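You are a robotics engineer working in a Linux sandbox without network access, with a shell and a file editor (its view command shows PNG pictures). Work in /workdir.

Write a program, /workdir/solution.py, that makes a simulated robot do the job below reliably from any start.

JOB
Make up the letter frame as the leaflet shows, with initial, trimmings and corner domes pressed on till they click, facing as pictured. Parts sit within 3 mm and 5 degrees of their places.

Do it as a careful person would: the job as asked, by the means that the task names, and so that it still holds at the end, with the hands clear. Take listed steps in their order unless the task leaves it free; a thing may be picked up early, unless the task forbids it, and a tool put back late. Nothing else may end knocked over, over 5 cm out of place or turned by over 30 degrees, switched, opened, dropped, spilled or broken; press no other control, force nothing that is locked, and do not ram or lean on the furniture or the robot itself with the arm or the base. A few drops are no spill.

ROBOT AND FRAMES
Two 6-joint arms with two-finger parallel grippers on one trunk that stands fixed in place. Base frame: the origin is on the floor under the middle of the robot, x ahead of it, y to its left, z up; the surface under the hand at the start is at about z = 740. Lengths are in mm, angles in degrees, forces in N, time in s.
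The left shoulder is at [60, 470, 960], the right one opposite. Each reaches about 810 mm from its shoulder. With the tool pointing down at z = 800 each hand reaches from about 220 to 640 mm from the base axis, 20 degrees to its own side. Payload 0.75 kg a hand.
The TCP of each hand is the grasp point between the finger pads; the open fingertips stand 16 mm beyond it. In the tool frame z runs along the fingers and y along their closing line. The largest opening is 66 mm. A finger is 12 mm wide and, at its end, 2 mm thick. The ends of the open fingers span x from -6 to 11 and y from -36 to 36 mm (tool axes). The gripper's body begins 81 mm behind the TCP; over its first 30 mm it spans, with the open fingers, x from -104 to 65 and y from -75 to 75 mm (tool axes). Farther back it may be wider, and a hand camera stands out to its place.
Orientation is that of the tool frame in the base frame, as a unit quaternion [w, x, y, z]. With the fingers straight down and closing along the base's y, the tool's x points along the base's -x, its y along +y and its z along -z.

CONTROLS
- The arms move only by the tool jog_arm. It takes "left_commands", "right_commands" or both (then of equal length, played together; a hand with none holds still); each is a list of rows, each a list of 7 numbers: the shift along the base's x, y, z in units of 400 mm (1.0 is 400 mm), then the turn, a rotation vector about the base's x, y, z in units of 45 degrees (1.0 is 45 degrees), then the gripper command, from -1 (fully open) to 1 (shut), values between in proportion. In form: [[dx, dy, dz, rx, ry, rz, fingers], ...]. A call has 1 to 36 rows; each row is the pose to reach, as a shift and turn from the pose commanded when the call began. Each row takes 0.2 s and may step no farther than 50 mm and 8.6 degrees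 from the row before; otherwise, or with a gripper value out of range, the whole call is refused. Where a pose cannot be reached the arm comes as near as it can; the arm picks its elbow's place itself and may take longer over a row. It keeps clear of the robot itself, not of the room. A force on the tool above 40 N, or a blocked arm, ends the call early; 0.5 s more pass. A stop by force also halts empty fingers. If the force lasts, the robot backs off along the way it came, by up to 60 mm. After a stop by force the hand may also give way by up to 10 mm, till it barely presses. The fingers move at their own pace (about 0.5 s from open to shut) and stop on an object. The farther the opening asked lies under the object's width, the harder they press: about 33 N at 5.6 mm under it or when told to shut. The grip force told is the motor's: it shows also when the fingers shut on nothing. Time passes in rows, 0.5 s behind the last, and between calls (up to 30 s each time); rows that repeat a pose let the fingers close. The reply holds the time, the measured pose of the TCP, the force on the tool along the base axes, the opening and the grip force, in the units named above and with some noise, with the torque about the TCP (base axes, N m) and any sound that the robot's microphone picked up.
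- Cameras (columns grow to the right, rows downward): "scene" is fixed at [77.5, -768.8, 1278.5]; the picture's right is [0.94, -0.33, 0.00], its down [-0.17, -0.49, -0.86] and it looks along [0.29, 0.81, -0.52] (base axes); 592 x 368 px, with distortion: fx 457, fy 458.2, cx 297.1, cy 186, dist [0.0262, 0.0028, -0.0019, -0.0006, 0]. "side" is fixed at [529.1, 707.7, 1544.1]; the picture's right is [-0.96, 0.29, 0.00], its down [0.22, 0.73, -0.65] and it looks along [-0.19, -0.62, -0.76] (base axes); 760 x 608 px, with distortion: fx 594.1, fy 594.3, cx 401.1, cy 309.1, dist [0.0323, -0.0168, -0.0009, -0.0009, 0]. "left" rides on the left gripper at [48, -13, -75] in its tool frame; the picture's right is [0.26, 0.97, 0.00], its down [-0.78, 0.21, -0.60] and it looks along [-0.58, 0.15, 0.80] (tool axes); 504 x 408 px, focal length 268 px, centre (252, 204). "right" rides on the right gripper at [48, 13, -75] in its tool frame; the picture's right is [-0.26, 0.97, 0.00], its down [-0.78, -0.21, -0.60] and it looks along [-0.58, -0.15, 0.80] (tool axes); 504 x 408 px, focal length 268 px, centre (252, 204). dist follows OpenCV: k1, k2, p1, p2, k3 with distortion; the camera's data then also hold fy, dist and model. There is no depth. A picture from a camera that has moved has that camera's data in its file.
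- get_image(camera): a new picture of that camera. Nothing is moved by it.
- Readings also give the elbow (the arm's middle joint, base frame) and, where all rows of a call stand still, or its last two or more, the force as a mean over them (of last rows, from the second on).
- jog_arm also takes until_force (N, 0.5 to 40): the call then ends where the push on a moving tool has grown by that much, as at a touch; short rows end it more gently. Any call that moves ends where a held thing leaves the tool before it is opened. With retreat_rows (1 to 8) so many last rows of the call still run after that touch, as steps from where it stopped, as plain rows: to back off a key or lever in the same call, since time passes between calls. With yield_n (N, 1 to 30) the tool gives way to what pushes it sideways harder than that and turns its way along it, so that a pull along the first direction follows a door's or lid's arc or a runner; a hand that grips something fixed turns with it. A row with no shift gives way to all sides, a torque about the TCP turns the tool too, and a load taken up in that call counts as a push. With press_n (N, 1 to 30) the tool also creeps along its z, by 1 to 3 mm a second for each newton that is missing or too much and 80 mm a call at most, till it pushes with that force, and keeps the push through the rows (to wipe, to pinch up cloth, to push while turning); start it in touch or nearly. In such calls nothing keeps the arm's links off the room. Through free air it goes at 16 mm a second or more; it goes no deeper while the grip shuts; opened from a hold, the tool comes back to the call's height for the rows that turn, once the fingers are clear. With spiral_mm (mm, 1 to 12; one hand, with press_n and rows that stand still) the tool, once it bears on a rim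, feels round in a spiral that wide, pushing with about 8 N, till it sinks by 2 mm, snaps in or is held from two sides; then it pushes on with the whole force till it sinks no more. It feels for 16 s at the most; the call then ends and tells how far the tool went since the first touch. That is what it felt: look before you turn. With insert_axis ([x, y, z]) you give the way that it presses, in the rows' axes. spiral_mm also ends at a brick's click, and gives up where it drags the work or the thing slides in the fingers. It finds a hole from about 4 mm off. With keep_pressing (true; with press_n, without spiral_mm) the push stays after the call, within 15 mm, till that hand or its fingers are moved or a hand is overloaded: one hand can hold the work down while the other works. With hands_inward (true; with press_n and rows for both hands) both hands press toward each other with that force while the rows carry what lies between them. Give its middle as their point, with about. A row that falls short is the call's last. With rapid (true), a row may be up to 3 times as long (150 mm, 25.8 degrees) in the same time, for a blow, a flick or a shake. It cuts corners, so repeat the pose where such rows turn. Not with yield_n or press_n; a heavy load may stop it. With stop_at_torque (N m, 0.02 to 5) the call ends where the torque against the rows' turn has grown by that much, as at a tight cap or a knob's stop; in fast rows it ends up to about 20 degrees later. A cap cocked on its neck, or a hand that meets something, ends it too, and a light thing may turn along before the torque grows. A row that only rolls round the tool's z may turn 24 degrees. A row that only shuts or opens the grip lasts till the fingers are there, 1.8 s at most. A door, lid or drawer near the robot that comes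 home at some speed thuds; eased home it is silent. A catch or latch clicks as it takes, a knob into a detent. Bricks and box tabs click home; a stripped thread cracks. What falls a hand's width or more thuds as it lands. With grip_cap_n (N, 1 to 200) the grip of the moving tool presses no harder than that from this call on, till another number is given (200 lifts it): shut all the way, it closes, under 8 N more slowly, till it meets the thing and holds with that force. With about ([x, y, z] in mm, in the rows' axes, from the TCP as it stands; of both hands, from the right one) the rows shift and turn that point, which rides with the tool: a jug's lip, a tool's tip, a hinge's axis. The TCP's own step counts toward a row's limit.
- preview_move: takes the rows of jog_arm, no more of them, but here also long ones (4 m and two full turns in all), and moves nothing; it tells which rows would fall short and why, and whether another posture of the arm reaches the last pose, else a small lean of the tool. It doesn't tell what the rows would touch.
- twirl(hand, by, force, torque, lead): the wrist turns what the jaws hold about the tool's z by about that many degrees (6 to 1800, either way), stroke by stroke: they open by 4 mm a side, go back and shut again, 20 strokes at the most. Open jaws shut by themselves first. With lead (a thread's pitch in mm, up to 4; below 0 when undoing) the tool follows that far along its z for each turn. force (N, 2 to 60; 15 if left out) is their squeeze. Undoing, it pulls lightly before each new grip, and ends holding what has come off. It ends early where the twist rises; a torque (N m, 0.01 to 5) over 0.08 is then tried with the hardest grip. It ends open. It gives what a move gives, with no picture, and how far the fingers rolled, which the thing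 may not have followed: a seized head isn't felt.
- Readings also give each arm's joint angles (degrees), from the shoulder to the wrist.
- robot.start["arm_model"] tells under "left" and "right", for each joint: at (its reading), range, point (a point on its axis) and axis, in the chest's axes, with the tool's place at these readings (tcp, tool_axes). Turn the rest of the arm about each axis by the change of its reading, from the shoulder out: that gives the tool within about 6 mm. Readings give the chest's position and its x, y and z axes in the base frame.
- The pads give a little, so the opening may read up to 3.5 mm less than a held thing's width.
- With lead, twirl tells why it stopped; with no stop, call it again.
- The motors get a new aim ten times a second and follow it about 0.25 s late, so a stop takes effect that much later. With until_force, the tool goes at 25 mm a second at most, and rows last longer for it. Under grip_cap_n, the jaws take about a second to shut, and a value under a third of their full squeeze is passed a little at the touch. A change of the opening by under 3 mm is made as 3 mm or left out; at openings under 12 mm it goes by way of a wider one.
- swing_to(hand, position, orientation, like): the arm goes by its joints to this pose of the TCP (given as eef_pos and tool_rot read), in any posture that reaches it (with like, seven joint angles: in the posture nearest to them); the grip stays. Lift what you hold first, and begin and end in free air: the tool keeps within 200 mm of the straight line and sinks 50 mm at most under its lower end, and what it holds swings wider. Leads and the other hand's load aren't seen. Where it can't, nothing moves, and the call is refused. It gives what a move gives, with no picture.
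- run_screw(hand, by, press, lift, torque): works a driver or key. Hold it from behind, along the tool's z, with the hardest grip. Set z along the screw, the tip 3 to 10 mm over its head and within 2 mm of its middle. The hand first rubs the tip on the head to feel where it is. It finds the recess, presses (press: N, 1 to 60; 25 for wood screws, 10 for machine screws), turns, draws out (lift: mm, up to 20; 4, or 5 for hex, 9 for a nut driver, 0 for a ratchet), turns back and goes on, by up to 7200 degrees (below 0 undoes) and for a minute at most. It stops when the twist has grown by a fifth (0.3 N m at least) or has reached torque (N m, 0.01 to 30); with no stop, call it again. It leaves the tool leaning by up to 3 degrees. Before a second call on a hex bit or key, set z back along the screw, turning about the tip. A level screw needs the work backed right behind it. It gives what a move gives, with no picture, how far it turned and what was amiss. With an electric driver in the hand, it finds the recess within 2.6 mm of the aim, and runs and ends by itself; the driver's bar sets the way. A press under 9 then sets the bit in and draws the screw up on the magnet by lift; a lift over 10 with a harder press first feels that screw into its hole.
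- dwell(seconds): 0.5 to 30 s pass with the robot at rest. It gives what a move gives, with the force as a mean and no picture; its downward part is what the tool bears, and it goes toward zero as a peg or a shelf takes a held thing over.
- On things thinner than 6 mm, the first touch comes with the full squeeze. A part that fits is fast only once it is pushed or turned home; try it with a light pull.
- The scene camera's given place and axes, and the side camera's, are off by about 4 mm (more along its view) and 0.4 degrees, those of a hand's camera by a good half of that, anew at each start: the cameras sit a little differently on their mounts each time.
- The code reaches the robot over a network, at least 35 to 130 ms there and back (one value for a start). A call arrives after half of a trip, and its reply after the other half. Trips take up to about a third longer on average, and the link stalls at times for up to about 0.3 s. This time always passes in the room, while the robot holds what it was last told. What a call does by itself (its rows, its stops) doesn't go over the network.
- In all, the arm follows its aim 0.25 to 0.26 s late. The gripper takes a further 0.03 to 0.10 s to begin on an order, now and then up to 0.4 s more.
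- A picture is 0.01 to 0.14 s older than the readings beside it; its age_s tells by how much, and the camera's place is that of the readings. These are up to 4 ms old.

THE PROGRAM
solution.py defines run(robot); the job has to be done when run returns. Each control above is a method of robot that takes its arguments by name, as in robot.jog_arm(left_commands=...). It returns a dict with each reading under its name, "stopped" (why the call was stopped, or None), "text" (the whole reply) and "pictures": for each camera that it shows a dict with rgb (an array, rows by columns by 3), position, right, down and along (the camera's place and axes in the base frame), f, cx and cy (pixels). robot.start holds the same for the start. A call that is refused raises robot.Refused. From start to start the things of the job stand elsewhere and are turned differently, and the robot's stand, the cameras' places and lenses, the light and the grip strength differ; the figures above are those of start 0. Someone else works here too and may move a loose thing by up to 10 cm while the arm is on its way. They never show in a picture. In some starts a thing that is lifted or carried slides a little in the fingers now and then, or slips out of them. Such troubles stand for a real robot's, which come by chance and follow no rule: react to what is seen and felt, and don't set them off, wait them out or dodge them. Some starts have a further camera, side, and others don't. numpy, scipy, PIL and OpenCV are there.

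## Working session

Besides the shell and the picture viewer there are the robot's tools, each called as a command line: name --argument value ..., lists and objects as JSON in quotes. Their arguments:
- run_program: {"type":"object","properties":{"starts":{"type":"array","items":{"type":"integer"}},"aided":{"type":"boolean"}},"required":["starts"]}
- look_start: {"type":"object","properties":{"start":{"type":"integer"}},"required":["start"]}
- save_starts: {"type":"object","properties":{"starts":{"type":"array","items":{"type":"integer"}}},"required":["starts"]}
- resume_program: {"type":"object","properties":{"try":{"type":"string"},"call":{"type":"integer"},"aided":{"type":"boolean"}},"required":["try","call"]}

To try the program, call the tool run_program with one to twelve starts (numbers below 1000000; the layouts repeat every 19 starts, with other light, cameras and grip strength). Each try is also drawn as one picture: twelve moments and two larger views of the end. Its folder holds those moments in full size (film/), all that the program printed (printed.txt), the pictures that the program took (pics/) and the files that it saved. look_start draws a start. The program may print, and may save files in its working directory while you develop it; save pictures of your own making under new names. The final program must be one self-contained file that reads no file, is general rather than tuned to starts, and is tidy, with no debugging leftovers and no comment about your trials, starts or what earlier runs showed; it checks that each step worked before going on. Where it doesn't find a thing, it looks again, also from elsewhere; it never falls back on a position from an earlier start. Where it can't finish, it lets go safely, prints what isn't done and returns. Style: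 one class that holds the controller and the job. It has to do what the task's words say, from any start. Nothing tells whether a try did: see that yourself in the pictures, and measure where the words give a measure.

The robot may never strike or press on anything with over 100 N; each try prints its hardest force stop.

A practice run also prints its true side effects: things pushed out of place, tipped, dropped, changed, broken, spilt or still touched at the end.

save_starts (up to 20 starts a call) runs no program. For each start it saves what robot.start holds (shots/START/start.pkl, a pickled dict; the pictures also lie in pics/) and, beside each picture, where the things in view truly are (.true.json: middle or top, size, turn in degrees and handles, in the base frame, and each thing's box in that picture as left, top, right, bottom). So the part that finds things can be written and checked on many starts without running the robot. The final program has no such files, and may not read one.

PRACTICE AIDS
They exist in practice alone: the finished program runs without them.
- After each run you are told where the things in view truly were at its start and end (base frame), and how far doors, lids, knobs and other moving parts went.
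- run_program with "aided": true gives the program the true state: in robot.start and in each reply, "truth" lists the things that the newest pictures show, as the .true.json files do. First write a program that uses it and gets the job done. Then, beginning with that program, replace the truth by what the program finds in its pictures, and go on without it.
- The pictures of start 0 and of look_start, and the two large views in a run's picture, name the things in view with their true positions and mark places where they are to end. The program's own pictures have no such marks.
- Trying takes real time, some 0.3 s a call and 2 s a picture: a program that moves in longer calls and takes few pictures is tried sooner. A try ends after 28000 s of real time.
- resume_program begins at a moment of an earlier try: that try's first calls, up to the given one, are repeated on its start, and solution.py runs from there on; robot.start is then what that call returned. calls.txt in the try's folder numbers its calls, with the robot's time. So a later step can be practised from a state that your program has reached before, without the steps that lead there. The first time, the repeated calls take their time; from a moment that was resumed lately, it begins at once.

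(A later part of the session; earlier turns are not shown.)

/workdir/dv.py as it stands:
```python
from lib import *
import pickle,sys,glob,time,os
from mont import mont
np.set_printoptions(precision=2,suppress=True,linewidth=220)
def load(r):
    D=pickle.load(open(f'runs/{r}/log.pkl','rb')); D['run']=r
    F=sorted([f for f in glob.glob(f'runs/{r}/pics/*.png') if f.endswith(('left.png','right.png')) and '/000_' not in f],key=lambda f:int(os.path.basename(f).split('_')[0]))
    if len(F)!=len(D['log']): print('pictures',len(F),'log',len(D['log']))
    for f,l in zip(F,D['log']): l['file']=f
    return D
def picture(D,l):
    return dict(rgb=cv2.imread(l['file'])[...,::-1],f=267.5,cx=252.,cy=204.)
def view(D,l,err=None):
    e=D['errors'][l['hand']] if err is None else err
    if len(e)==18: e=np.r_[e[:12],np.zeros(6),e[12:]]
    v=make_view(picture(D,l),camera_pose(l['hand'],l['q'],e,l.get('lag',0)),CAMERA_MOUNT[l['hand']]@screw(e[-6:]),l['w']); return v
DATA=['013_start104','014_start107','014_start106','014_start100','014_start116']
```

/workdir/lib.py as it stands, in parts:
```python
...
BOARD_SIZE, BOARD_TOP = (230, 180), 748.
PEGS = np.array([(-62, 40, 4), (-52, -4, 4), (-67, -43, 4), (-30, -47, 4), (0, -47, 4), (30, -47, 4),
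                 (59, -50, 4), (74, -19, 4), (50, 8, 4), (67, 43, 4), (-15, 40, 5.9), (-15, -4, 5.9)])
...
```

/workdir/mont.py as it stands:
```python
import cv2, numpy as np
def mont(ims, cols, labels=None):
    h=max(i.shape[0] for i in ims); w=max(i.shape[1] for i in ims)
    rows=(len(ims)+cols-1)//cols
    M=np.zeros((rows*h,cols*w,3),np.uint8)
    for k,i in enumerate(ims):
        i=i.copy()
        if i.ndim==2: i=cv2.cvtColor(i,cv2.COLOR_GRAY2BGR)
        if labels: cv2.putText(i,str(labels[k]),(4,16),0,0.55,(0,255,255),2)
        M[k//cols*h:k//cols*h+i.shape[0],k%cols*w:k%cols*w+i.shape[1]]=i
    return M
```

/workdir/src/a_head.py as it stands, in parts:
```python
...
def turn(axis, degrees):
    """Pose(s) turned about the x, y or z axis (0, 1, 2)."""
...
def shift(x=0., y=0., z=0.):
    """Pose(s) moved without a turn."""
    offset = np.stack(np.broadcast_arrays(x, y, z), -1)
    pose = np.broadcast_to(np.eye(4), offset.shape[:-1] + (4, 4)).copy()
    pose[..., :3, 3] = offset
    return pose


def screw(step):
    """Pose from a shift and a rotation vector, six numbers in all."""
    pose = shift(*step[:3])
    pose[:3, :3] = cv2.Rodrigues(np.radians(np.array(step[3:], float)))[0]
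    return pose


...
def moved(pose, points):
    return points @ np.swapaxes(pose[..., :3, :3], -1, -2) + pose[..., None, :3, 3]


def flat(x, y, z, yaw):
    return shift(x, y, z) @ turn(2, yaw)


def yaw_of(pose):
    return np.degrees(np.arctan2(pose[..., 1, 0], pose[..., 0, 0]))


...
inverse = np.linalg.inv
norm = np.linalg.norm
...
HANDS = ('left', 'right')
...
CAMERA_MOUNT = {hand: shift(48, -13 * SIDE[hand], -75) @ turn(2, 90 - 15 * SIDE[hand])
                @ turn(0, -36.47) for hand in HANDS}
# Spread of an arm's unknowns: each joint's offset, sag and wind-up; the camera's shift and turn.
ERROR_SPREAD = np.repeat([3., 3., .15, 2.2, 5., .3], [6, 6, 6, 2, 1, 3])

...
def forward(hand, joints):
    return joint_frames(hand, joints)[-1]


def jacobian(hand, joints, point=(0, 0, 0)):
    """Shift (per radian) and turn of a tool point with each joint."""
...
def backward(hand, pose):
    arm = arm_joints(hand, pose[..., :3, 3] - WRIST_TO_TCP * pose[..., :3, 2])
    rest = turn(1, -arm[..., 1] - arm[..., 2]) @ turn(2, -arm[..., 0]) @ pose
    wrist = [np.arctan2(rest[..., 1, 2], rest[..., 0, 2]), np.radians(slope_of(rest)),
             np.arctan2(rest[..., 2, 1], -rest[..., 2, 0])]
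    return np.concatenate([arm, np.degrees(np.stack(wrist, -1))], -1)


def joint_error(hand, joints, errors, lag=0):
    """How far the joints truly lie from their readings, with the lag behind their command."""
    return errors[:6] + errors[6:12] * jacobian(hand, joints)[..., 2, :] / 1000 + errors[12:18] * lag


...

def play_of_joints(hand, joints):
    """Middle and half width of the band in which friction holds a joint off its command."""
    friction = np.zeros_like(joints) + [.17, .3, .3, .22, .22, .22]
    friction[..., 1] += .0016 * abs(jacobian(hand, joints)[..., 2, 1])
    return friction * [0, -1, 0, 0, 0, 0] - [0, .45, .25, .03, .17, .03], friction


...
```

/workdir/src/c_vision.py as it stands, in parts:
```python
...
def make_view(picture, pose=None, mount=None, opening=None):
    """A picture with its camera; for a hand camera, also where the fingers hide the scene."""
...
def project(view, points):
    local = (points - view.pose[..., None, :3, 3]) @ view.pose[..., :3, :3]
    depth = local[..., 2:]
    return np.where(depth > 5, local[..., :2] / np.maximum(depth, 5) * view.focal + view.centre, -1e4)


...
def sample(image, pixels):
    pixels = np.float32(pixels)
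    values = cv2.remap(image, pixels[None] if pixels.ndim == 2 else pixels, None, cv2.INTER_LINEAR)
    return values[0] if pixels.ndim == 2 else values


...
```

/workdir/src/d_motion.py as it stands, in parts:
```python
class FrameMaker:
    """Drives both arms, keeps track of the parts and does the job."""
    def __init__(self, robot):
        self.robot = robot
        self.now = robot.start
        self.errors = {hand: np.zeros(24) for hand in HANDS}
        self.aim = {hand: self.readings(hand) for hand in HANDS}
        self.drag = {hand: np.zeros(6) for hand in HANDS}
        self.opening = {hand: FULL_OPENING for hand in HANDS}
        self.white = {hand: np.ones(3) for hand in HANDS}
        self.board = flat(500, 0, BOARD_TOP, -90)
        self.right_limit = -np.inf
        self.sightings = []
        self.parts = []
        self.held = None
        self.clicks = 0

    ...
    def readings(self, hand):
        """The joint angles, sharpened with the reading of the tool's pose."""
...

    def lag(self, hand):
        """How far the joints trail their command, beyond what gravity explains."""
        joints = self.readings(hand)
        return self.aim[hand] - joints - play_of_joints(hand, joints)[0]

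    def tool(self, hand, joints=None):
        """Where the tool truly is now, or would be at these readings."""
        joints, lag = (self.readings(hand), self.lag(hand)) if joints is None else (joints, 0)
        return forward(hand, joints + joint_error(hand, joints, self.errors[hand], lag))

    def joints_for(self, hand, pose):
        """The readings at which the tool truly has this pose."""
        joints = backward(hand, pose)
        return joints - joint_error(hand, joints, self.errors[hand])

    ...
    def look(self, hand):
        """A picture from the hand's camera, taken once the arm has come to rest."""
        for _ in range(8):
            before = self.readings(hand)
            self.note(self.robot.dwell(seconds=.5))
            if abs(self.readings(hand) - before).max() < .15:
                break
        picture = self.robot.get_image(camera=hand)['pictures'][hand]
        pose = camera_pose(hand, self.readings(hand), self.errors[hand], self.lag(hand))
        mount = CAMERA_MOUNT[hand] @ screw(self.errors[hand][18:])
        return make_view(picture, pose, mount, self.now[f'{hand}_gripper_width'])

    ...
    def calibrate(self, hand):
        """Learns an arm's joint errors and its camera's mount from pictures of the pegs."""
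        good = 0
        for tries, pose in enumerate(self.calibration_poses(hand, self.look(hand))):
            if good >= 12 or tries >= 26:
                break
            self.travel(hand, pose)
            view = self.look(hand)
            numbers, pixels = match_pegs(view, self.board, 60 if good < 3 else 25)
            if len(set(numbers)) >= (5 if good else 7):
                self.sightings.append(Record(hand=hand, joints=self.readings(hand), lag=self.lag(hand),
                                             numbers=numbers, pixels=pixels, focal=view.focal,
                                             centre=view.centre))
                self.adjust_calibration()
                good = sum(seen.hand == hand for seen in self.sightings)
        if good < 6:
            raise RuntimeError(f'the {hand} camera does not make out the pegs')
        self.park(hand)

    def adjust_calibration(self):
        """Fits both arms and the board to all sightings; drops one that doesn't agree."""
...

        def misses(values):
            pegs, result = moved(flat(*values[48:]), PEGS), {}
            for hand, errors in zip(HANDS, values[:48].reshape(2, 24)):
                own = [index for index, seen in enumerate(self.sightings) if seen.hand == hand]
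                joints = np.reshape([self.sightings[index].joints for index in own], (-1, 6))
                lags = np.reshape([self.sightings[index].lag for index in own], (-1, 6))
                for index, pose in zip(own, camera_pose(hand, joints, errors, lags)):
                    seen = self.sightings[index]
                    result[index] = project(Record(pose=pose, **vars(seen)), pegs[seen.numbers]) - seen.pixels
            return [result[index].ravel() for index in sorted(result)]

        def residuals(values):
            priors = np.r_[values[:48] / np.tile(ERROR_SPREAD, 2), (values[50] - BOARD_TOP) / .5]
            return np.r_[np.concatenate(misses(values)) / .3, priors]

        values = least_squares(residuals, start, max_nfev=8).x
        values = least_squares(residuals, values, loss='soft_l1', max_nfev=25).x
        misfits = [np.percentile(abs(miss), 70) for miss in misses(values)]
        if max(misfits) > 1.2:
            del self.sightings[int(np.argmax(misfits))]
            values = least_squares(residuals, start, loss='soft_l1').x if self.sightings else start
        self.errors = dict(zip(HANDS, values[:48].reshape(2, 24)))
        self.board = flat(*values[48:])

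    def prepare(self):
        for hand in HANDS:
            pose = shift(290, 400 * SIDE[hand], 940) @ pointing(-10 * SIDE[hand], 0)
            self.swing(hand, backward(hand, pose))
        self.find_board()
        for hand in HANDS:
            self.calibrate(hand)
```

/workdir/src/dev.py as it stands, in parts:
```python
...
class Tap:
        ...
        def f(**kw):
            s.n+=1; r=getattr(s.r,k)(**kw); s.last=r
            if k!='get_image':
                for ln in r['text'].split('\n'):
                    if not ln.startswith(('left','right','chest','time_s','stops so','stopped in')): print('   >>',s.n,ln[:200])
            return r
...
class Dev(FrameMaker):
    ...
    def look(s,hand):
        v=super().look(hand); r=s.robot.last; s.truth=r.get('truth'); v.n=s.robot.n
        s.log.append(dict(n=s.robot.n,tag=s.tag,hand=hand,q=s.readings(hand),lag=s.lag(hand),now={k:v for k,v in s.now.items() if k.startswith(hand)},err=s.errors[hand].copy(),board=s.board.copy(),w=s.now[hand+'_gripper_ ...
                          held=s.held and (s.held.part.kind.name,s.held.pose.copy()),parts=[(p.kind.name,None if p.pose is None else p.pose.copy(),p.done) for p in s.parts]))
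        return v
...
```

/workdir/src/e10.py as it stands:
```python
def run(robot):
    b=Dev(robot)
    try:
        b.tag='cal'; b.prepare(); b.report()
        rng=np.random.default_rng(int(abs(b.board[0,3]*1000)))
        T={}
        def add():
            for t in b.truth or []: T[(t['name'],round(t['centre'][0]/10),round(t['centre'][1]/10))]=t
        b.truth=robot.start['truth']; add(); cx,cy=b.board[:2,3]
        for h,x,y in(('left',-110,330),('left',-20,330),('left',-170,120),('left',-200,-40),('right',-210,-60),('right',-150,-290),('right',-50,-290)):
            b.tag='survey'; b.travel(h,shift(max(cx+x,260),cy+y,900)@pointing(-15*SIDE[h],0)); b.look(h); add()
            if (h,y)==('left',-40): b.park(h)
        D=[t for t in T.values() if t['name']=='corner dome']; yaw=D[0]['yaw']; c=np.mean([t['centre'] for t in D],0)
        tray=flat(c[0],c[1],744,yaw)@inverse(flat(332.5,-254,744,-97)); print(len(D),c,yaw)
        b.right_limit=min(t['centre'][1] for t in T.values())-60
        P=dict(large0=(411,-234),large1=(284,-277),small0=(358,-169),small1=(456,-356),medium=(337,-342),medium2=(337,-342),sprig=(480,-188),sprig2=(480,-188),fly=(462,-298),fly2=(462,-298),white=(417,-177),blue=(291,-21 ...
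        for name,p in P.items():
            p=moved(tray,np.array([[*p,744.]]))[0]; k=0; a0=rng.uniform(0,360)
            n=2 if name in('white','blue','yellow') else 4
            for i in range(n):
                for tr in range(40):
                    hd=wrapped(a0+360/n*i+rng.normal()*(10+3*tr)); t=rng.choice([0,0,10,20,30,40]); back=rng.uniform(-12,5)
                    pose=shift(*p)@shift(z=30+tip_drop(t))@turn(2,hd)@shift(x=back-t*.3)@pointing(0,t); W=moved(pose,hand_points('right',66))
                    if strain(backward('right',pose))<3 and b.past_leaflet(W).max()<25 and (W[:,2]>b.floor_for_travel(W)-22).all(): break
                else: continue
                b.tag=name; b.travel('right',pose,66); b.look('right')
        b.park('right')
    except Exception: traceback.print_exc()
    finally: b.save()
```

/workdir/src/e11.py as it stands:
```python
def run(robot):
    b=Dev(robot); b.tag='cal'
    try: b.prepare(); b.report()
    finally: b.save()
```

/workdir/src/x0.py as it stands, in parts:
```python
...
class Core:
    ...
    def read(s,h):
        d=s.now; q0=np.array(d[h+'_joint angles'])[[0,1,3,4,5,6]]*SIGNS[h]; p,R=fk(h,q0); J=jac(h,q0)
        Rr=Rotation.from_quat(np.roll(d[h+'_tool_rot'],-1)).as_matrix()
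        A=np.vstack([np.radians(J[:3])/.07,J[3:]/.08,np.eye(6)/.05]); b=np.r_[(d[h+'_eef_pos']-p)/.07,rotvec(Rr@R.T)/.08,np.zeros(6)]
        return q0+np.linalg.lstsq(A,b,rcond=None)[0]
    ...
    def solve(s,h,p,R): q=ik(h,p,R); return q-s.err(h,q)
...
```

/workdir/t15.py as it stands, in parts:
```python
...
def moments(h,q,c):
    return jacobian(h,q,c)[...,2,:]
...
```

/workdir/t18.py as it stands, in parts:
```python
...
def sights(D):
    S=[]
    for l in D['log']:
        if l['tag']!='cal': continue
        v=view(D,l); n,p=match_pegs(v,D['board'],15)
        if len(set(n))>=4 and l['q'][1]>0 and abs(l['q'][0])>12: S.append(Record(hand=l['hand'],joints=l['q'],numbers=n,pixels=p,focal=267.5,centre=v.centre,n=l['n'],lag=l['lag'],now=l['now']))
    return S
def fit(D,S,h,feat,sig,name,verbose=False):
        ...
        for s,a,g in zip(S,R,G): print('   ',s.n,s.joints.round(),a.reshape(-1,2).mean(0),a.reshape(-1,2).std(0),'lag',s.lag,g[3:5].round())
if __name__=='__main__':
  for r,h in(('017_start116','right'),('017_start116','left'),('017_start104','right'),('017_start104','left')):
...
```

```bash
cd /workdir; cat > t20.py <<'EOF'
from t18 import *
sn=lambda Q,k=1:np.sin(np.radians(k*Q)); cs=lambda Q,k=1:np.cos(np.radians(k*Q))
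for r,h in(('017_start116','right'),('017_start116','left'),('017_start104','right')):
    D=load(r); S=sights(D); print(r,h,{(s.hand,s.focal) for s in D['sight']})
    for com in((0,0,-100),(-15,0,-100),(15,0,-100)):
        T=lambda Q:jacobian(h,Q,com)[:,2]
        fit(D,S,h,lambda Q,L,G,S:[T(Q)/1000,np.tanh(T(Q)/3)],[3,.5],f'sign{com}',com==(0,0,-100) and r[-3:]=='116' and h=='right')
EOF
timeout 500 python t20.py
```

```text
017_start116 right {('right', 267.5), ('left', 267.5)}
sign(0, 0, -100) cost 658 rms 0.82 n 374 [-0.    0.77 -1.47  2.57  4.5   0.   -0.   -0.03  0.03 -0.    0.09  0.  ]
    115 [  30.   62.   32.   37.   98. -108.] [ 0.47 -1.74] [0.35 0.23] lag [-0.16  1.31 -0.58  0.67  0.69  0.1 ] [119.  36.]
    118 [ 50.  50.  71.  18.  18. -22.] [0.19 0.19] [0.22 0.29] lag [ 0.13 -1.19  0.17  0.21 -0.21 -0.15] [  17. -124.]
    122 [ 70.  49.  60. -41.  70. 105.] [0.91 0.13] [0.1  0.27] lag [ 0.18  0.36 -0.28 -0.49  0.57  0.32] [-117.   13.]
    126 [ 44.  46.  61.  20.  67. -79.] [-0.35  0.3 ] [0.15 0.23] lag [-0.16 -1.19 -0.3   0.32  0.3  -0.35] [ 60. -17.]
    130 [ 61.  47.  65. -25.  29.  40.] [ 0.04 -0.93] [0.21 0.34] lag [ 0.1  -0.95  0.2  -0.23 -0.15  0.36] [ -37. -110.]
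    133 [ 48.  63.  30.  -1.  82. -49.] [ 0.36 -0.3 ] [0.31 0.69] lag [-0.18  0.94  0.21  0.22  0.   -0.39] [ -2. -18.]
    147 [ 42.  61.  46.  34.  42. -53.] [-1.57 -0.05] [0.28 0.35] lag [-0.09 -0.71  0.44  0.38 -0.24 -0.17] [ 71. -79.]
    150 [ 61.  61.  42. -35.  44.  61.] [0.62 0.02] [0.65 0.18] lag [ 0.15  1.02  0.15 -0.43 -0.1   0.34] [-77. -82.]
    153 [ 33.  42.  75.  34.  29. -48.] [-0.    0.55] [0.08 0.18] lag [-0.19 -0.97 -0.04  0.73  0.07 -0.5 ] [ 48. -87.]
    156 [  47.   59.   27.   -0.   88. -110.] [2.2  1.07] [0.34 0.19] lag [ 0.17  1.01  0.12 -0.11  0.15 -0.21] [ -2. -19.]
    160 [ 67.  34.  90. -50.  47. 100.] [-0.24 -0.02] [0.09 0.19] lag [ 0.1  -1.11  0.35 -0.41 -0.02  0.25] [-93.   6.]
    164 [ 42.  47.  53.   6.  55. -18.] [0.32 0.24] [0.15 0.42] lag [-0.2   1.34 -0.49  0.54  0.48 -0.47] [ 18. -81.]
    167 [ 31.  40.  78.  45.  52. -90.] [-0.46  0.47] [0.12 0.34] lag [-0.21 -0.85 -0.08  0.71  0.32 -0.27] [99. -2.]
    170 [ 53.  37.  84.  39.  25. -54.] [-0.25  0.36] [0.08 0.32] lag [ 0.14 -0.97  0.17 -0.11 -0.36  0.41] [ 46. -77.]
    173 [45. 36. 82. -7. 18. 12.] [ 2.01 -0.45] [0.34 0.44] lag [-0.04  0.98 -0.29 -0.88 -0.35  1.07] [  -6. -137.]
    176 [ 59.  46.  55. -19.  63.  67.] [-0.42  0.1 ] [0.15 0.28] lag [ 0.04  1.36 -0.56  0.08  0.38 -0.12] [-57. -47.]
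    179 [ 50.  62.  33. -11.  62.  35.] [-0.75 -1.73] [0.52 0.8 ] lag [-0.11  1.37 -0.44  0.03  0.25 -0.03] [-34. -75.]
    182 [ 57.  53.  45.  -1.  79. -60.] [-0.57 -0.23] [0.26 0.12] lag [ 0.15 -1.18 -0.01  0.06  0.38  0.12] [ -3. -11.]
    185 [ 34.  56.  36.  14.  70. -46.] [ 0.78 -0.32] [0.21 0.24] lag [-0.26  0.53  1.34  0.54 -1.14 -0.18] [ 45. -60.]
    189 [ 56.  34.  90. -29.  17.  42.] [-0.02 -1.63] [0.21 0.45] lag [ 0.2  -0.98  0.19 -1.29 -0.15  1.48] [ -23. -108.]
    195 [ 34.  53.  50.  40.  73. -93.] [-0.8   0.36] [0.07 0.38] lag [-0.1   1.69 -1.09  0.46  0.83  0.03] [119.  -2.]
    198 [48. 42. 68. -3. 48. 12.] [-0.2  -0.42] [0.17 0.33] lag [ 0.15 -1.32  0.57 -0.19 -0.49  0.56] [ -8. -76.]
    201 [ 70.  46.  63. -40.  45.  73.] [-0.29  0.47] [0.24 0.29] lag [ 0.1   1.45 -0.44 -0.53 -0.13  0.63] [-87. -57.]
    204 [ 59.  53.  44.   7.  60. -21.] [-0.13  0.39] [0.26 0.21] lag [-0.24  1.43 -0.66  0.51  0.55 -0.23] [ 22. -79.]
    207 [61. 41. 76. -0. 20.  3.] [ 0.9  -0.87] [0.2  0.32] lag [ 0.15 -1.12  0.2  -0.1  -0.13  0.26] [  -0. -136.]
    210 [57. 52. 54. -7. 50. 23.] [-0.54  0.28] [0.13 0.22] lag [-0.17  1.19 -0.18 -0.13  0.21  0.35] [-19. -81.]
sign(-15, 0, -100) cost 642 rms 0.81 n 374 [ 0.    0.63 -0.42  3.07  4.49 -0.03 -0.   -0.03  0.02  0.03  0.07 -0.37]
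sign(15, 0, -100) cost 649 rms 0.84 n 374 [-0.    1.08 -2.53  1.16  4.71  0.01 -0.   -0.04  0.03  0.    0.09  0.3 ]
017_start116 left {('right', 267.5), ('left', 267.5)}
sign(0, 0, -100) cost 214 rms 0.38 n 318 [ 0.   -0.22  0.96  0.88  0.88  0.   -0.    0.01 -0.01 -0.01 -0.03  0.  ]
sign(-15, 0, -100) cost 216 rms 0.39 n 318 [ 0.   -0.13  0.59  0.32  0.31 -0.02  0.    0.01 -0.01  0.01 -0.01 -0.2 ]
sign(15, 0, -100) cost 216 rms 0.39 n 318 [-0.   -0.19  0.71  0.45  0.54  0.02  0.    0.01 -0.01 -0.   -0.01  0.23]
017_start104 right {('right', 267.5), ('left', 267.5)}
sign(0, 0, -100) cost 135 rms 0.28 n 322 [-0.    0.48 -0.62 -1.16  0.84  0.    0.   -0.01  0.01  0.03 -0.03 -0.  ]
sign(-15, 0, -100) cost 136 rms 0.28 n 322 [ 0.    0.41 -0.45 -0.64  0.73 -0.01 -0.   -0.01  0.01  0.03 -0.02 -0.08]
sign(15, 0, -100) cost 143 rms 0.29 n 322 [ 0.    0.37 -0.06 -0.46  0.47  0.   -0.   -0.01  0.01 -0.   -0.02 -0.01]
```

```bash
cd /workdir; python - <<'EOF'
import re
p='src/a_head.py'; s=open(p).read()
s=s.replace("""# Spread of an arm's unknowns: each joint's offset, sag and wind-up; the camera's shift and turn.
ERROR_SPREAD = np.repeat([3., 3., .15, 2.2, 5., .3], [6, 6, 6, 2, 1, 3])""","""# Spread of an arm's unknowns: each joint's offset, sag and run-out; the camera's shift and turn.
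ERROR_SPREAD = np.repeat([3., 3., .6, 2.2, 5., .3], [6, 6, 12, 2, 1, 3])""")
a=s.index('def joint_error'); b=s.index('def play_of_joints')
s=s[:a]+'''def joint_error(hand, joints, errors):
    """How far the joints truly lie from their readings."""
    offset, sag, sine, cosine = errors[:24].reshape(4, 6)
    load, angles = jacobian(hand, joints)[..., 2, :] / 1000, np.radians(joints)
    return offset + sag * load + sine * np.sin(angles) + cosine * np.cos(angles)


def camera_mount(hand, errors):
    return CAMERA_MOUNT[hand] @ screw(errors[24:])


def camera_pose(hand, joints, errors):
    return forward(hand, joints + joint_error(hand, joints, errors)) @ camera_mount(hand, errors)


'''+s[b:]
open(p,'w').write(s)

p='src/d_motion.py'; s=open(p).read()
s=s.replace("np.zeros(24) for hand","np.zeros(30) for hand")
a=s.index('    def lag(self'); b=s.index('    def tool(self')
s=s[:a]+s[b:]
s=s.replace("""        joints, lag = (self.readings(hand), self.lag(hand)) if joints is None else (joints, 0)
        return forward(hand, joints + joint_error(hand, joints, self.errors[hand], lag))""","""        joints = self.readings(hand) if joints is None else joints
        return forward(hand, joints + joint_error(hand, joints, self.errors[hand]))""")
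s=s.replace("""        joints = backward(hand, pose)
        return joints - joint_error(hand, joints, self.errors[hand])""","""        joints, errors = backward(hand, pose), self.errors[hand]
        return joints - joint_error(hand, joints - joint_error(hand, joints, errors), errors)""")
s=s.replace("""        pose = camera_pose(hand, self.readings(hand), self.errors[hand], self.lag(hand))
        mount = CAMERA_MOUNT[hand] @ screw(self.errors[hand][18:])
        return make_view(picture, pose, mount, self.now[f'{hand}_gripper_width'])""","""        mount = camera_mount(hand, self.errors[hand])
        return make_view(picture, self.tool(hand) @ mount, mount, self.now[f'{hand}_gripper_width'])""")
s=s.replace("""                self.sightings.append(Record(hand=hand, joints=self.readings(hand), lag=self.lag(hand),
                                             numbers=numbers, pixels=pixels, focal=view.focal,
                                             centre=view.centre))""","""                self.sightings.append(Record(hand=hand, joints=self.readings(hand), numbers=numbers,
                                             pixels=pixels, focal=view.focal, centre=view.centre))""")
a=s.index('        def misses(values)'); b=s.index('    def prepare')
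s=s[:a]+'''        def misses(values):
            pegs, result = moved(flat(*values[60:]), PEGS), {}
            for hand, errors in zip(HANDS, values[:60].reshape(2, 30)):
                own = [index for index, seen in enumerate(self.sightings) if seen.hand == hand]
                joints = np.reshape([self.sightings[index].joints for index in own], (-1, 6))
                for index, pose in zip(own, camera_pose(hand, joints, errors)):
                    seen = self.sightings[index]
                    result[index] = project(Record(pose=pose, **vars(seen)), pegs[seen.numbers]) - seen.pixels
            return [result[index].ravel() for index in sorted(result)]

        def residuals(values, softness):
            miss = np.concatenate(misses(values)) / .35
            return np.r_[miss / (1 + softness * miss ** 2) ** .25,
                         values[:60] / np.tile(ERROR_SPREAD, 2), (values[62] - BOARD_TOP) / .3]

        values = least_squares(residuals, start, args=(0,), max_nfev=6).x
        values = least_squares(residuals, values, args=(.25,), max_nfev=12).x
        misfits = [np.percentile(abs(miss), 70) for miss in misses(values)]
        if max(misfits) > 2.5:
            del self.sightings[int(np.argmax(misfits))]
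            values = least_squares(residuals, start, args=(.25,)).x if self.sightings else start
        self.errors = dict(zip(HANDS, values[:60].reshape(2, 30)))
        self.board = flat(*values[60:])

'''+s[b:]
open(p,'w').write(s)

p='src/c_vision.py'; s=open(p).read()
s=s.replace("""    depth = local[..., 2:]
    return np.where(depth > 5, local[..., :2] / np.maximum(depth, 5) * view.focal + view.centre, -1e4)""","""    return local[..., :2] / np.maximum(local[..., 2:], 2) * view.focal + view.centre""")
s+='''

def outlines(view, shape, pose):
    """Closed loops of model points that together bound a shape's silhouette."""
    hulls = [cv2.convexHull(np.float32(project(view, moved(pose, solid))), returnPoints=False)[:, 0]
             for solid in shape.solids]
    return [solid[hull] for solid, hull in zip(shape.solids, hulls)] + shape.sheets


def silhouette(view, shape, pose):
    mask = np.zeros_like(view.clear)
    for loop in outlines(view, shape, pose):
        cv2.fillPoly(mask, [np.int32(16 * project(view, moved(pose, loop)))], 1, shift=4)
    return mask


def contour(view, shape, pose):
    """Model points where the picture should have an edge, and the edges' normals there."""
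    mask, bounds, result = silhouette(view, shape, pose), outlines(view, shape, pose), []
    for number, loop in enumerate(bounds + shape.marks):
        loop = np.vstack([loop, loop[0]])
        way = np.r_[0, np.cumsum(norm(np.diff(loop, axis=0), axis=1))]
        stations = np.linspace(0, way[-1], int(way[-1] / shape.pitch) + 2)
        points = np.stack([np.interp(stations, way, column) for column in loop.T], -1)
        tangents = np.diff(project(view, moved(pose, points)), axis=0)
        normals = tangents[:, ::-1] * [1, -1] / (norm(tangents, axis=1, keepdims=True) + 1e-9)
        points = np.stack([np.interp(stations[1:] - stations[1] / 2, way, column) for column in loop.T], -1)
        pixels = project(view, moved(pose, points))
        inner = sample(mask, pixels + 1.8 * normals) & sample(mask, pixels - 1.8 * normals)
        shown = (sample(view.clear, pixels) > 0) & ((inner == 0) | (number >= len(bounds)))
        result.append(np.c_[points, normals][shown])
    return np.hsplit(np.vstack(result), [3])


def edges_across(view, pixels, normals, reach):
    """Places and weights of the changes of colour along the normals through some pixels."""
    offsets = np.arange(-reach - 1, reach + 1.1, .5)
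    line = pixels[:, None] + normals[:, None] * offsets[:, None]
    beside = .8 * normals[:, None, ::-1] * [1, -1]
    profile = sample(view.image, line + beside) + sample(view.image, line - beside)
    change = (profile[:, 2:] - profile[:, :-2]) / (profile.mean(1, keepdims=True) + 30)
    shade = change.mean(-1)
    strength = np.hypot(shade, 3 * norm(change - shade[..., None], axis=-1))
    before, here, after = strength[:, :-2], strength[:, 1:-1], strength[:, 2:]
    peak = (here >= before) & (here > after) & (sample(view.clear, line)[:, 2:-2] > 0)
    places = offsets[2:-2] + peak * .25 * (after - before) / (2 * here - before - after + 1e-9)
    return places, peak * here ** 2 / (here ** 2 + .12 ** 2)


def fit_outline(view, shape, pose, spread, frame=None, blurs=(4, 3, 2, 1.3, .9, .7)):
    """Moves a shape onto the picture's edges; gives its pose and the share of its outline found.

    The spread tells how far it may shift and turn along the axes of a frame, or along its own.
    """
    frame = pose if frame is None else frame
    relative, step, spread = inverse(frame) @ pose, np.zeros(6), np.array(spread, float)
    for blur in blurs:
        poses = np.array([frame @ screw(step + probe) @ relative for probe in .1 * np.eye(7, 6, -1)])
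        points, normals = contour(view, shape, poses[0])
        if len(points) < 12:
            return pose, 0.
        pixels = project(view, moved(poses, points))
        rates = ((pixels[1:] - pixels[0]) * normals).sum(-1).T / .1 * spread
        places, weights = edges_across(view, pixels[0], normals, np.ceil(2.5 * blur))
        change = np.zeros(6)
        for _ in range(3):
            likely = weights * np.exp(-.5 * ((places - (rates @ change)[:, None]) / blur) ** 2)
            trust = 2 / (likely.sum(1) + .15)
            change = np.linalg.solve(rates.T * (trust * likely.sum(1)) @ rates + np.eye(6),
                                     rates.T @ (trust * (likely * places).sum(1)) - step / spread)
        step = step + change * spread
    return frame @ screw(step) @ relative, likely.max(1).mean()
'''
open(p,'w').write(s)
p='src/dev.py'; s=open(p).read()
s=s.replace("lag=s.lag(hand),","").replace(",x.lag)",")")
open(p,'w').write(s)
EOF
./mk.sh e11.py
cat > recal.py <<'EOF'
from dv import *
for r in DATA:
    D=load(r); b=FrameMaker.__new__(FrameMaker); b.board=D['board']; b.errors={}
    for h in HANDS:
        e=D['errors'][h]; b.errors[h]=np.r_[e[:12],np.zeros(12),e[-6:]]
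    b.sightings=[Record(**{k:v for k,v in vars(s).items() if k!='lag'}) for s in D['sight']]
    t=time.time(); b.adjust_calibration(); b.adjust_calibration(); print(r,time.time()-t,len(b.sightings),b.board[:3,3],yaw_of(b.board))
    for h in HANDS:
        M=[project(Record(pose=camera_pose(h,x.joints,b.errors[h]),**vars(x)),moved(b.board,PEGS)[x.numbers])-x.pixels for x in b.sightings if x.hand==h]
        print(h,np.array([np.sqrt((m**2).mean()) for m in M]),b.errors[h][24:])
    P=pickle.load(open(f'runs/{r}/log.pkl','rb')); P['errors']=b.errors; P['board']=b.board; P['sight']=b.sightings
    for l in P['log']: l.pop('err',None)
    pickle.dump(P,open(f'runs/{r}/log.pkl','wb'))
EOF
python - <<'EOF'
s=open('/workdir/dv.py').read()
a=s.index('def view('); b=s.index('DATA=')
s=s[:a]+'''def view(D,l):
    e=l.get('err',D['errors'][l['hand']]); h=l['hand']
    v=make_view(picture(D,l),camera_pose(h,l['q'],e),camera_mount(h,e),l['w']); v.tool=v.pose@inverse(camera_mount(h,e)); return v
def draw(v,shape,pose,size=130,zoom=3,at=None,label=None):
    c=project(v,moved(pose,np.array([[0,0,6.]])))[0] if at is None else at
    M=np.array([[-zoom,0,size*zoom/2+zoom*c[0]],[0,-zoom,size*zoom/2+zoom*c[1]]]); im=np.uint8(cv2.warpAffine(255*(v.image[...,::-1]/255)**.8,M,(int(size*zoom),)*2,flags=cv2.INTER_CUBIC).clip(0,255))
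    p,n=contour(v,shape,pose)
    for q in project(v,moved(pose,p))@M[:,:2].T+M[:,2]: cv2.circle(im,tuple(np.int32(q*8)),6,(255,0,255) if zoom<0 else (0,0,255),-1,cv2.LINE_AA,3)
    if label: cv2.putText(im,label,(3,14),0,.45,(0,255,255),1)
    return im
'''+s[b:]
open('/workdir/dv.py','w').write(s)
EOF
python recal.py
```

```text
013_start104 2.485429286956787 20 [489.13  67.93 747.89] -90.42984946172442
left [0.32 0.23 0.17 0.3  0.23 0.25 0.36 0.28 0.17 0.23] [ 0.84 -0.87  6.33  0.06 -0.15 -0.08]
right [0.25 0.24 0.29 0.13 0.16 0.19 0.25 0.18 0.24 0.22] [ 0.46  2.17 -0.97  0.45  0.23  0.16]
014_start107 2.5201022624969482 20 [440.02 -29.39 747.93] -89.91423736193474
left [0.17 0.17 0.13 0.19 0.42 0.2  0.09 0.31 0.15 0.14] [-1.92 -1.37  2.17 -0.11 -0.09  0.01]
right [0.19 0.18 0.26 0.17 0.19 0.29 0.29 0.15 0.18 0.2 ] [ 1.83  1.32  2.47 -0.01  0.01 -0.  ]
014_start106 2.0785090923309326 20 [590.49  17.32 748.06] -90.39385660651156
left [0.24 0.38 0.18 0.41 0.4  0.4  0.23 0.59 0.32 0.27] [-0.05  0.24  3.11 -0.13 -0.17 -0.11]
right [0.25 0.34 0.27 0.25 0.26 0.27 0.18 0.22 0.39 0.18] [-1.34  2.9   1.6  -0.12 -0.24 -0.09]
014_start100 2.477461099624634 20 [540.82 -74.63 747.97] -89.45877534794612
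left [0.15 0.18 0.32 0.15 0.23 0.25 0.12 0.18 0.21 0.24] [-0.53  1.81  1.03  0.18  0.13  0.06]
right [0.34 0.15 0.33 0.25 0.31 0.21 0.22 0.37 0.33 0.59] [ 2.54  1.25 -3.14 -0.18 -0.13 -0.08]
014_start116 2.0546581745147705 20 [533.06  66.17 747.99] -90.64284050898674
left [0.23 0.27 0.21 0.23 0.27 0.52 0.16 0.37 0.21 0.16] [ 1.54 -1.88  3.24  0.08 -0.19 -0.16]
right [0.39 0.25 0.33 0.4  0.21 0.21 0.32 0.17 0.32 0.23] [ 2.35  1.41 -1.79 -0.19 -0.07 -0.15]
```

```bash
cd /workdir; cat > inst.py <<'EOF'
from dv import *
REF=dict(large0=(411,-234,0),large1=(284,-277,70),small0=(358,-169,30),small1=(456,-356,140),medium=(337,-342,10),sprig=(475.5,-184,50),fly=(462,-298.5,-30),white=(416.6,-176.8,110),blue=(290.7,-219,-13),yellow=(343.2,-284.5,42),dome0=(277,-335,0),dome1=(404,-292,0),dome2=(351,-227,0),dome3=(298,-162,0))
def instances(D):
    T=D['log'][[l['tag'] for l in D['log']].index('survey')+6]['truth']
    TT={}
    for l in D['log']:
        if l['tag']=='survey':
            for t in l['truth']: TT[(t['name'],round(t['centre'][0]/10),round(t['centre'][1]/10))]=t
    M=[t for t in TT.values() if t['name']=='corner dome']; yaw=M[0]['yaw']; c=np.mean([t['centre'] for t in M],0)
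    tray=flat(c[0],c[1],744,yaw)@inverse(flat(332.5,-254,744,-97))
    return {k:tray@flat(x,y,744,a-97) for k,(x,y,a) in REF.items()}
def top(v,pose,z,half=26,s=8):
    g=np.mgrid[half*s:-half*s:-1,-half*s:half*s]/s; P=np.stack([g[1],g[0],np.full_like(g[0],z)],-1)
    return sample(v.image,project(v,moved(pose,P.reshape(-1,3))).reshape(*P.shape[:2],2))
if __name__=='__main__':
    ims=[];lab=[]
    for k,z in(('large1',14),('medium',13),('small0',12),('sprig',11),('fly',12)):
        C=[]
        for r in DATA[:4]:
            D=load(r); I=instances(D)
            for l in D['log']:
                if l['tag'].startswith(k):
                    v=view(D,l); d=v.pose[:3,3]-I[k][:3,3]; C.append((d[2]/norm(d),v,I[k],r))
        C.sort(key=lambda c:-c[0])
        for c in C[:2]:
            im=np.uint8(255*(top(c[1],c[2],z,half=30,s=7)[...,::-1]/255)**.7).copy()
            for g in range(-30,31,10):
                for h in range(-30,31,10): cv2.drawMarker(im,(210+7*g,210+7*h),(0,255,255),cv2.MARKER_CROSS,6)
            ims.append(im); lab.append(f'{k} {c[3][-3:]} {np.degrees(np.arccos(c[0])):.0f}')
    cv2.imwrite('v/a.png',mont(ims[::2]+ims[1::2],5,lab[::2]+lab[1::2]))
EOF
python inst.py
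```

```text
(no output)
```

View /workdir/v/a.png

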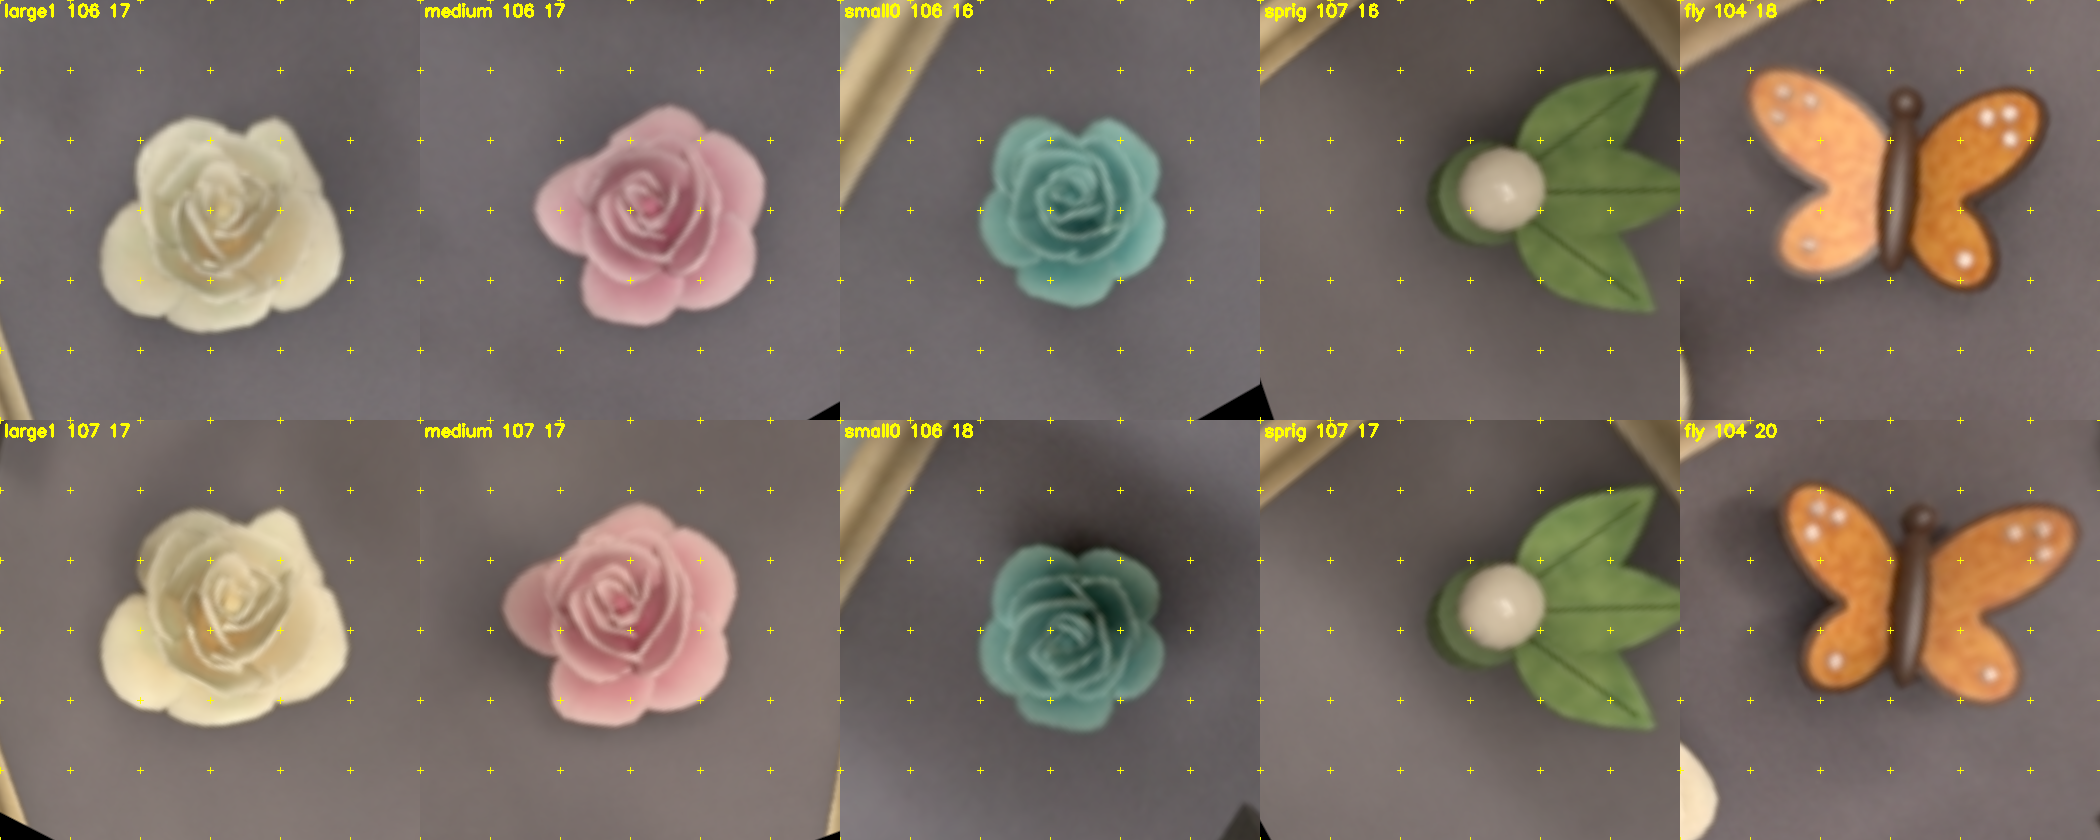

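```bash
cd /workdir; cat > shp.py <<'EOF'
from inst import *
import scipy.sparse as sp
def circle(r,z,x=0.,y=0.,n=24):
    a=np.arange(n)*2*np.pi/n; return np.c_[x+r*np.cos(a),y+r*np.sin(a),np.full(n,z)]
def lathe(*pr,x=0,y=0): return np.vstack([circle(r,z,x,y) for r,z in pr])
def S(solids=(),sheets=(),marks=()): return Record(solids=list(solids),sheets=list(sheets),marks=list(marks),pitch=1.)
N=40
def rose(p):
    a=np.arange(N)*2*np.pi/N; rim=np.c_[p[:N]*np.cos(a),p[:N]*np.sin(a),p[N:2*N]]; c=p[2*N:]
    return S([lathe((c[0],c[1]),(c[2],c[3]),x=c[4],y=c[5]),lathe((c[6],0),(c[6],c[7]))],[rim])
def bead(p): return S([lathe((p[0],0),(p[0],p[1]))],[],[circle(p[2],11)])
def dome(p): return S([lathe((p[0],0),(p[1],5),(p[2],8),(p[3],10.5),(p[4],12.2),(1,p[5]))])
def sprig(p):
    h=p[3:].reshape(-1,3); rim=np.vstack([h,(h*[1,-1,1])[-2::-1]]); rim[len(h)-1,1]=0
    ball=lathe(*[(p[1]*np.cos(a),p[2]+p[1]*np.sin(a)) for a in np.radians(range(-60,90,20))])
    return S([lathe((p[0],0),(p[0],9)),ball],[rim])
def fly(p):
    w=p[3:].reshape(-1,2); w=np.c_[w,p[0]+p[1]*w[:,0]+p[2]*w[:,1]]
    return S([],[],[w,w*[-1,1,1]])
BUILD=dict(large=rose,medium=rose,small=rose,bead=bead,dome=dome,sprig=sprig,fly=fly)
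def kind(k): return 'bead' if k in('white','blue','yellow') else k.rstrip('0123')
def verts(s): return np.vstack(s.solids+s.sheets+s.marks)
def samples(v,s,pose):
    V=verts(s); o=0; loops=[]
    for so in s.solids: loops.append(o+cv2.convexHull(np.float32(project(v,moved(pose,so))),returnPoints=False)[:,0]); o+=len(so)
    for so in s.sheets+s.marks: loops.append(o+np.arange(len(so))); o+=len(so)
    mask=silhouette(v,s,pose); R=[]
    for k,L in enumerate(loops):
        L=np.r_[L,L[0]]; way=np.r_[0,np.cumsum(norm(np.diff(V[L],axis=0),axis=1))]; st=np.arange(.4,way[-1],.8); f=np.interp(st,way,np.arange(len(L))); i=f.astype(int); t=f-i
        a,b=L[i],L[i+1]; pa,pb=project(v,moved(pose,V[a])),project(v,moved(pose,V[b])); n=(pb-pa)[:,::-1]*[1,-1]; n/=norm(n,axis=1,keepdims=True)+1e-9
        px=pa+(pb-pa)*t[:,None]; inner=sample(mask,px+1.8*n)&sample(mask,px-1.8*n)
        ok=(sample(v.clear,px)>0)&((inner==0)|(k>=len(s.solids+s.sheets)))
        R.append(np.c_[a,b,t,n][ok])
    R=np.vstack(R); return R[:,0].astype(int),R[:,1].astype(int),R[:,2:3],R[:,3:]
def seed():
    P={}; D=load('014_start106'); I=instances(D)
    for k,z,top_ in(('large1',14,21),('medium',13,20),('small0',12,18.5)):
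        C=[]
        for l in D['log']:
            if l['tag'].startswith(k): v=view(D,l); d=v.pose[:3,3]-I[k][:3,3]; C.append((d[2]/norm(d),v))
        im=top(max(C,key=lambda c:c[0])[1],I[k],z,half=30,s=7); m=np.uint8(norm(im-np.median(im.reshape(-1,3),0),axis=-1)>38); n,lb,st,ce=cv2.connectedComponentsWithStats(m)
        c=max(cv2.findContours(np.uint8(lb==lb[210,260]),0,1)[0],key=len)[:,0]; M=cv2.moments(c); c=(c-[M['m10']/M['m00'],M['m01']/M['m00']])*[1,-1]/7
        r=np.interp(np.arange(N)*2*np.pi/N,np.arctan2(c[:,1],c[:,0]),norm(c,axis=1),period=2*np.pi)
        P[kind(k)]=np.r_[r,np.full(N,z),r.mean()*.65,top_-3.5,3,top_-.5,0,0,7,8]
    P['bead']=np.array([8.5,10.5,8.2]); P['dome']=np.array([8,8,7.2,5.5,3.2,13.])
    P['sprig']=np.r_[7,5.5,12.5,np.ravel([(2,5,10),(5,11,10.5),(11,15.3,11),(17,16.8,11),(22.7,17.2,11),(20.5,11,11),(17,5.8,11),(22,4,11),(27.5,0,11)])]
    P['fly']=np.r_[9.5,.35,0,np.ravel([(2.8,4),(6,9),(11,13),(16,14.8),(19,14),(20.3,11.5),(19,7.5),(15,3),(8.5,-.5),(11.5,-4),(13,-8.5),(12,-11.5),(9,-12.3),(5,-10),(2.5,-5)])]
    return P
if __name__=='__main__':
    P=seed(); SH={k:BUILD[k](p) for k,p in P.items()}; OUT=[]
    for r in DATA:
        D=load(r); I=instances(D); V=[]
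        if r=='013_start104': del I['large0']
        for l in D['log']:
            if l['tag'] in('cal','survey'): continue
            v=view(D,l); ks=[k for k in I if norm(v.pose[:3,3]-I[k][:3,3])<210 and sample(cv2.erode(v.clear,np.ones((41,41))),project(v,moved(I[k],np.array([[0,0,8.]]))))[0] and (v.pose[2,3]-744)/norm(v.pose[:3,3]-I[k][:3,3])>.42]
            # joint rough fit of the camera
            sh=S(*[[moved(I[k],x) for k in ks for x in getattr(SH[kind(k)],a)] for a in('solids','sheets','marks')])
            if not ks: continue
            c=shift(*np.mean([I[k][:3,3] for k in ks],0))
            best=max((fit_outline(v,sh,shift(dx,dy),[3,3,1.5,.5,.5,1],c,(6,4,3,2,1.3,1)) for dx,dy in((0,0),(3,0),(-3,0),(0,3),(0,-3))),key=lambda f:f[1])
            V.append(dict(v=v,ks=ks,W=best[0],score=best[1],c=c,tag=l['tag'],n=l['n']))
        d=np.array([(inverse(x['c'])@x['W']@x['c'])[:3,3] for x in V]); print(r,len(V),'offset',d.mean(0),d.std(0),'score',np.percentile([x['score'] for x in V],[0,10,50]))
        for x in V: x['v'].image=np.float16(x['v'].image)
        OUT.append(dict(run=r,I=I,V=V))
    pickle.dump((P,OUT),open('shp0.pkl','wb'))
EOF
time python shp.py
```

```text
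013_start104 46 offset [-0.29 -2.21  2.  ] [1.47 1.34 1.95] score [0.29 0.36 0.6 ]
014_start107 46 offset [2.5  0.03 1.53] [1.68 1.39 2.45] score [0.14 0.34 0.57]
014_start106 45 offset [ 1.57 -3.39 -0.44] [1.97 1.68 2.01] score [0.16 0.3  0.55]
014_start100 46 offset [ 6.38  2.84 -1.02] [2.12 2.26 3.16] score [0.25 0.31 0.53]
014_start116 46 offset [-2.56 -2.28 -2.79] [4.18 3.55 5.58] score [0.16 0.18 0.3 ]
real	0m28.821s
user	0m24.599s
sys	0m1.127s
```

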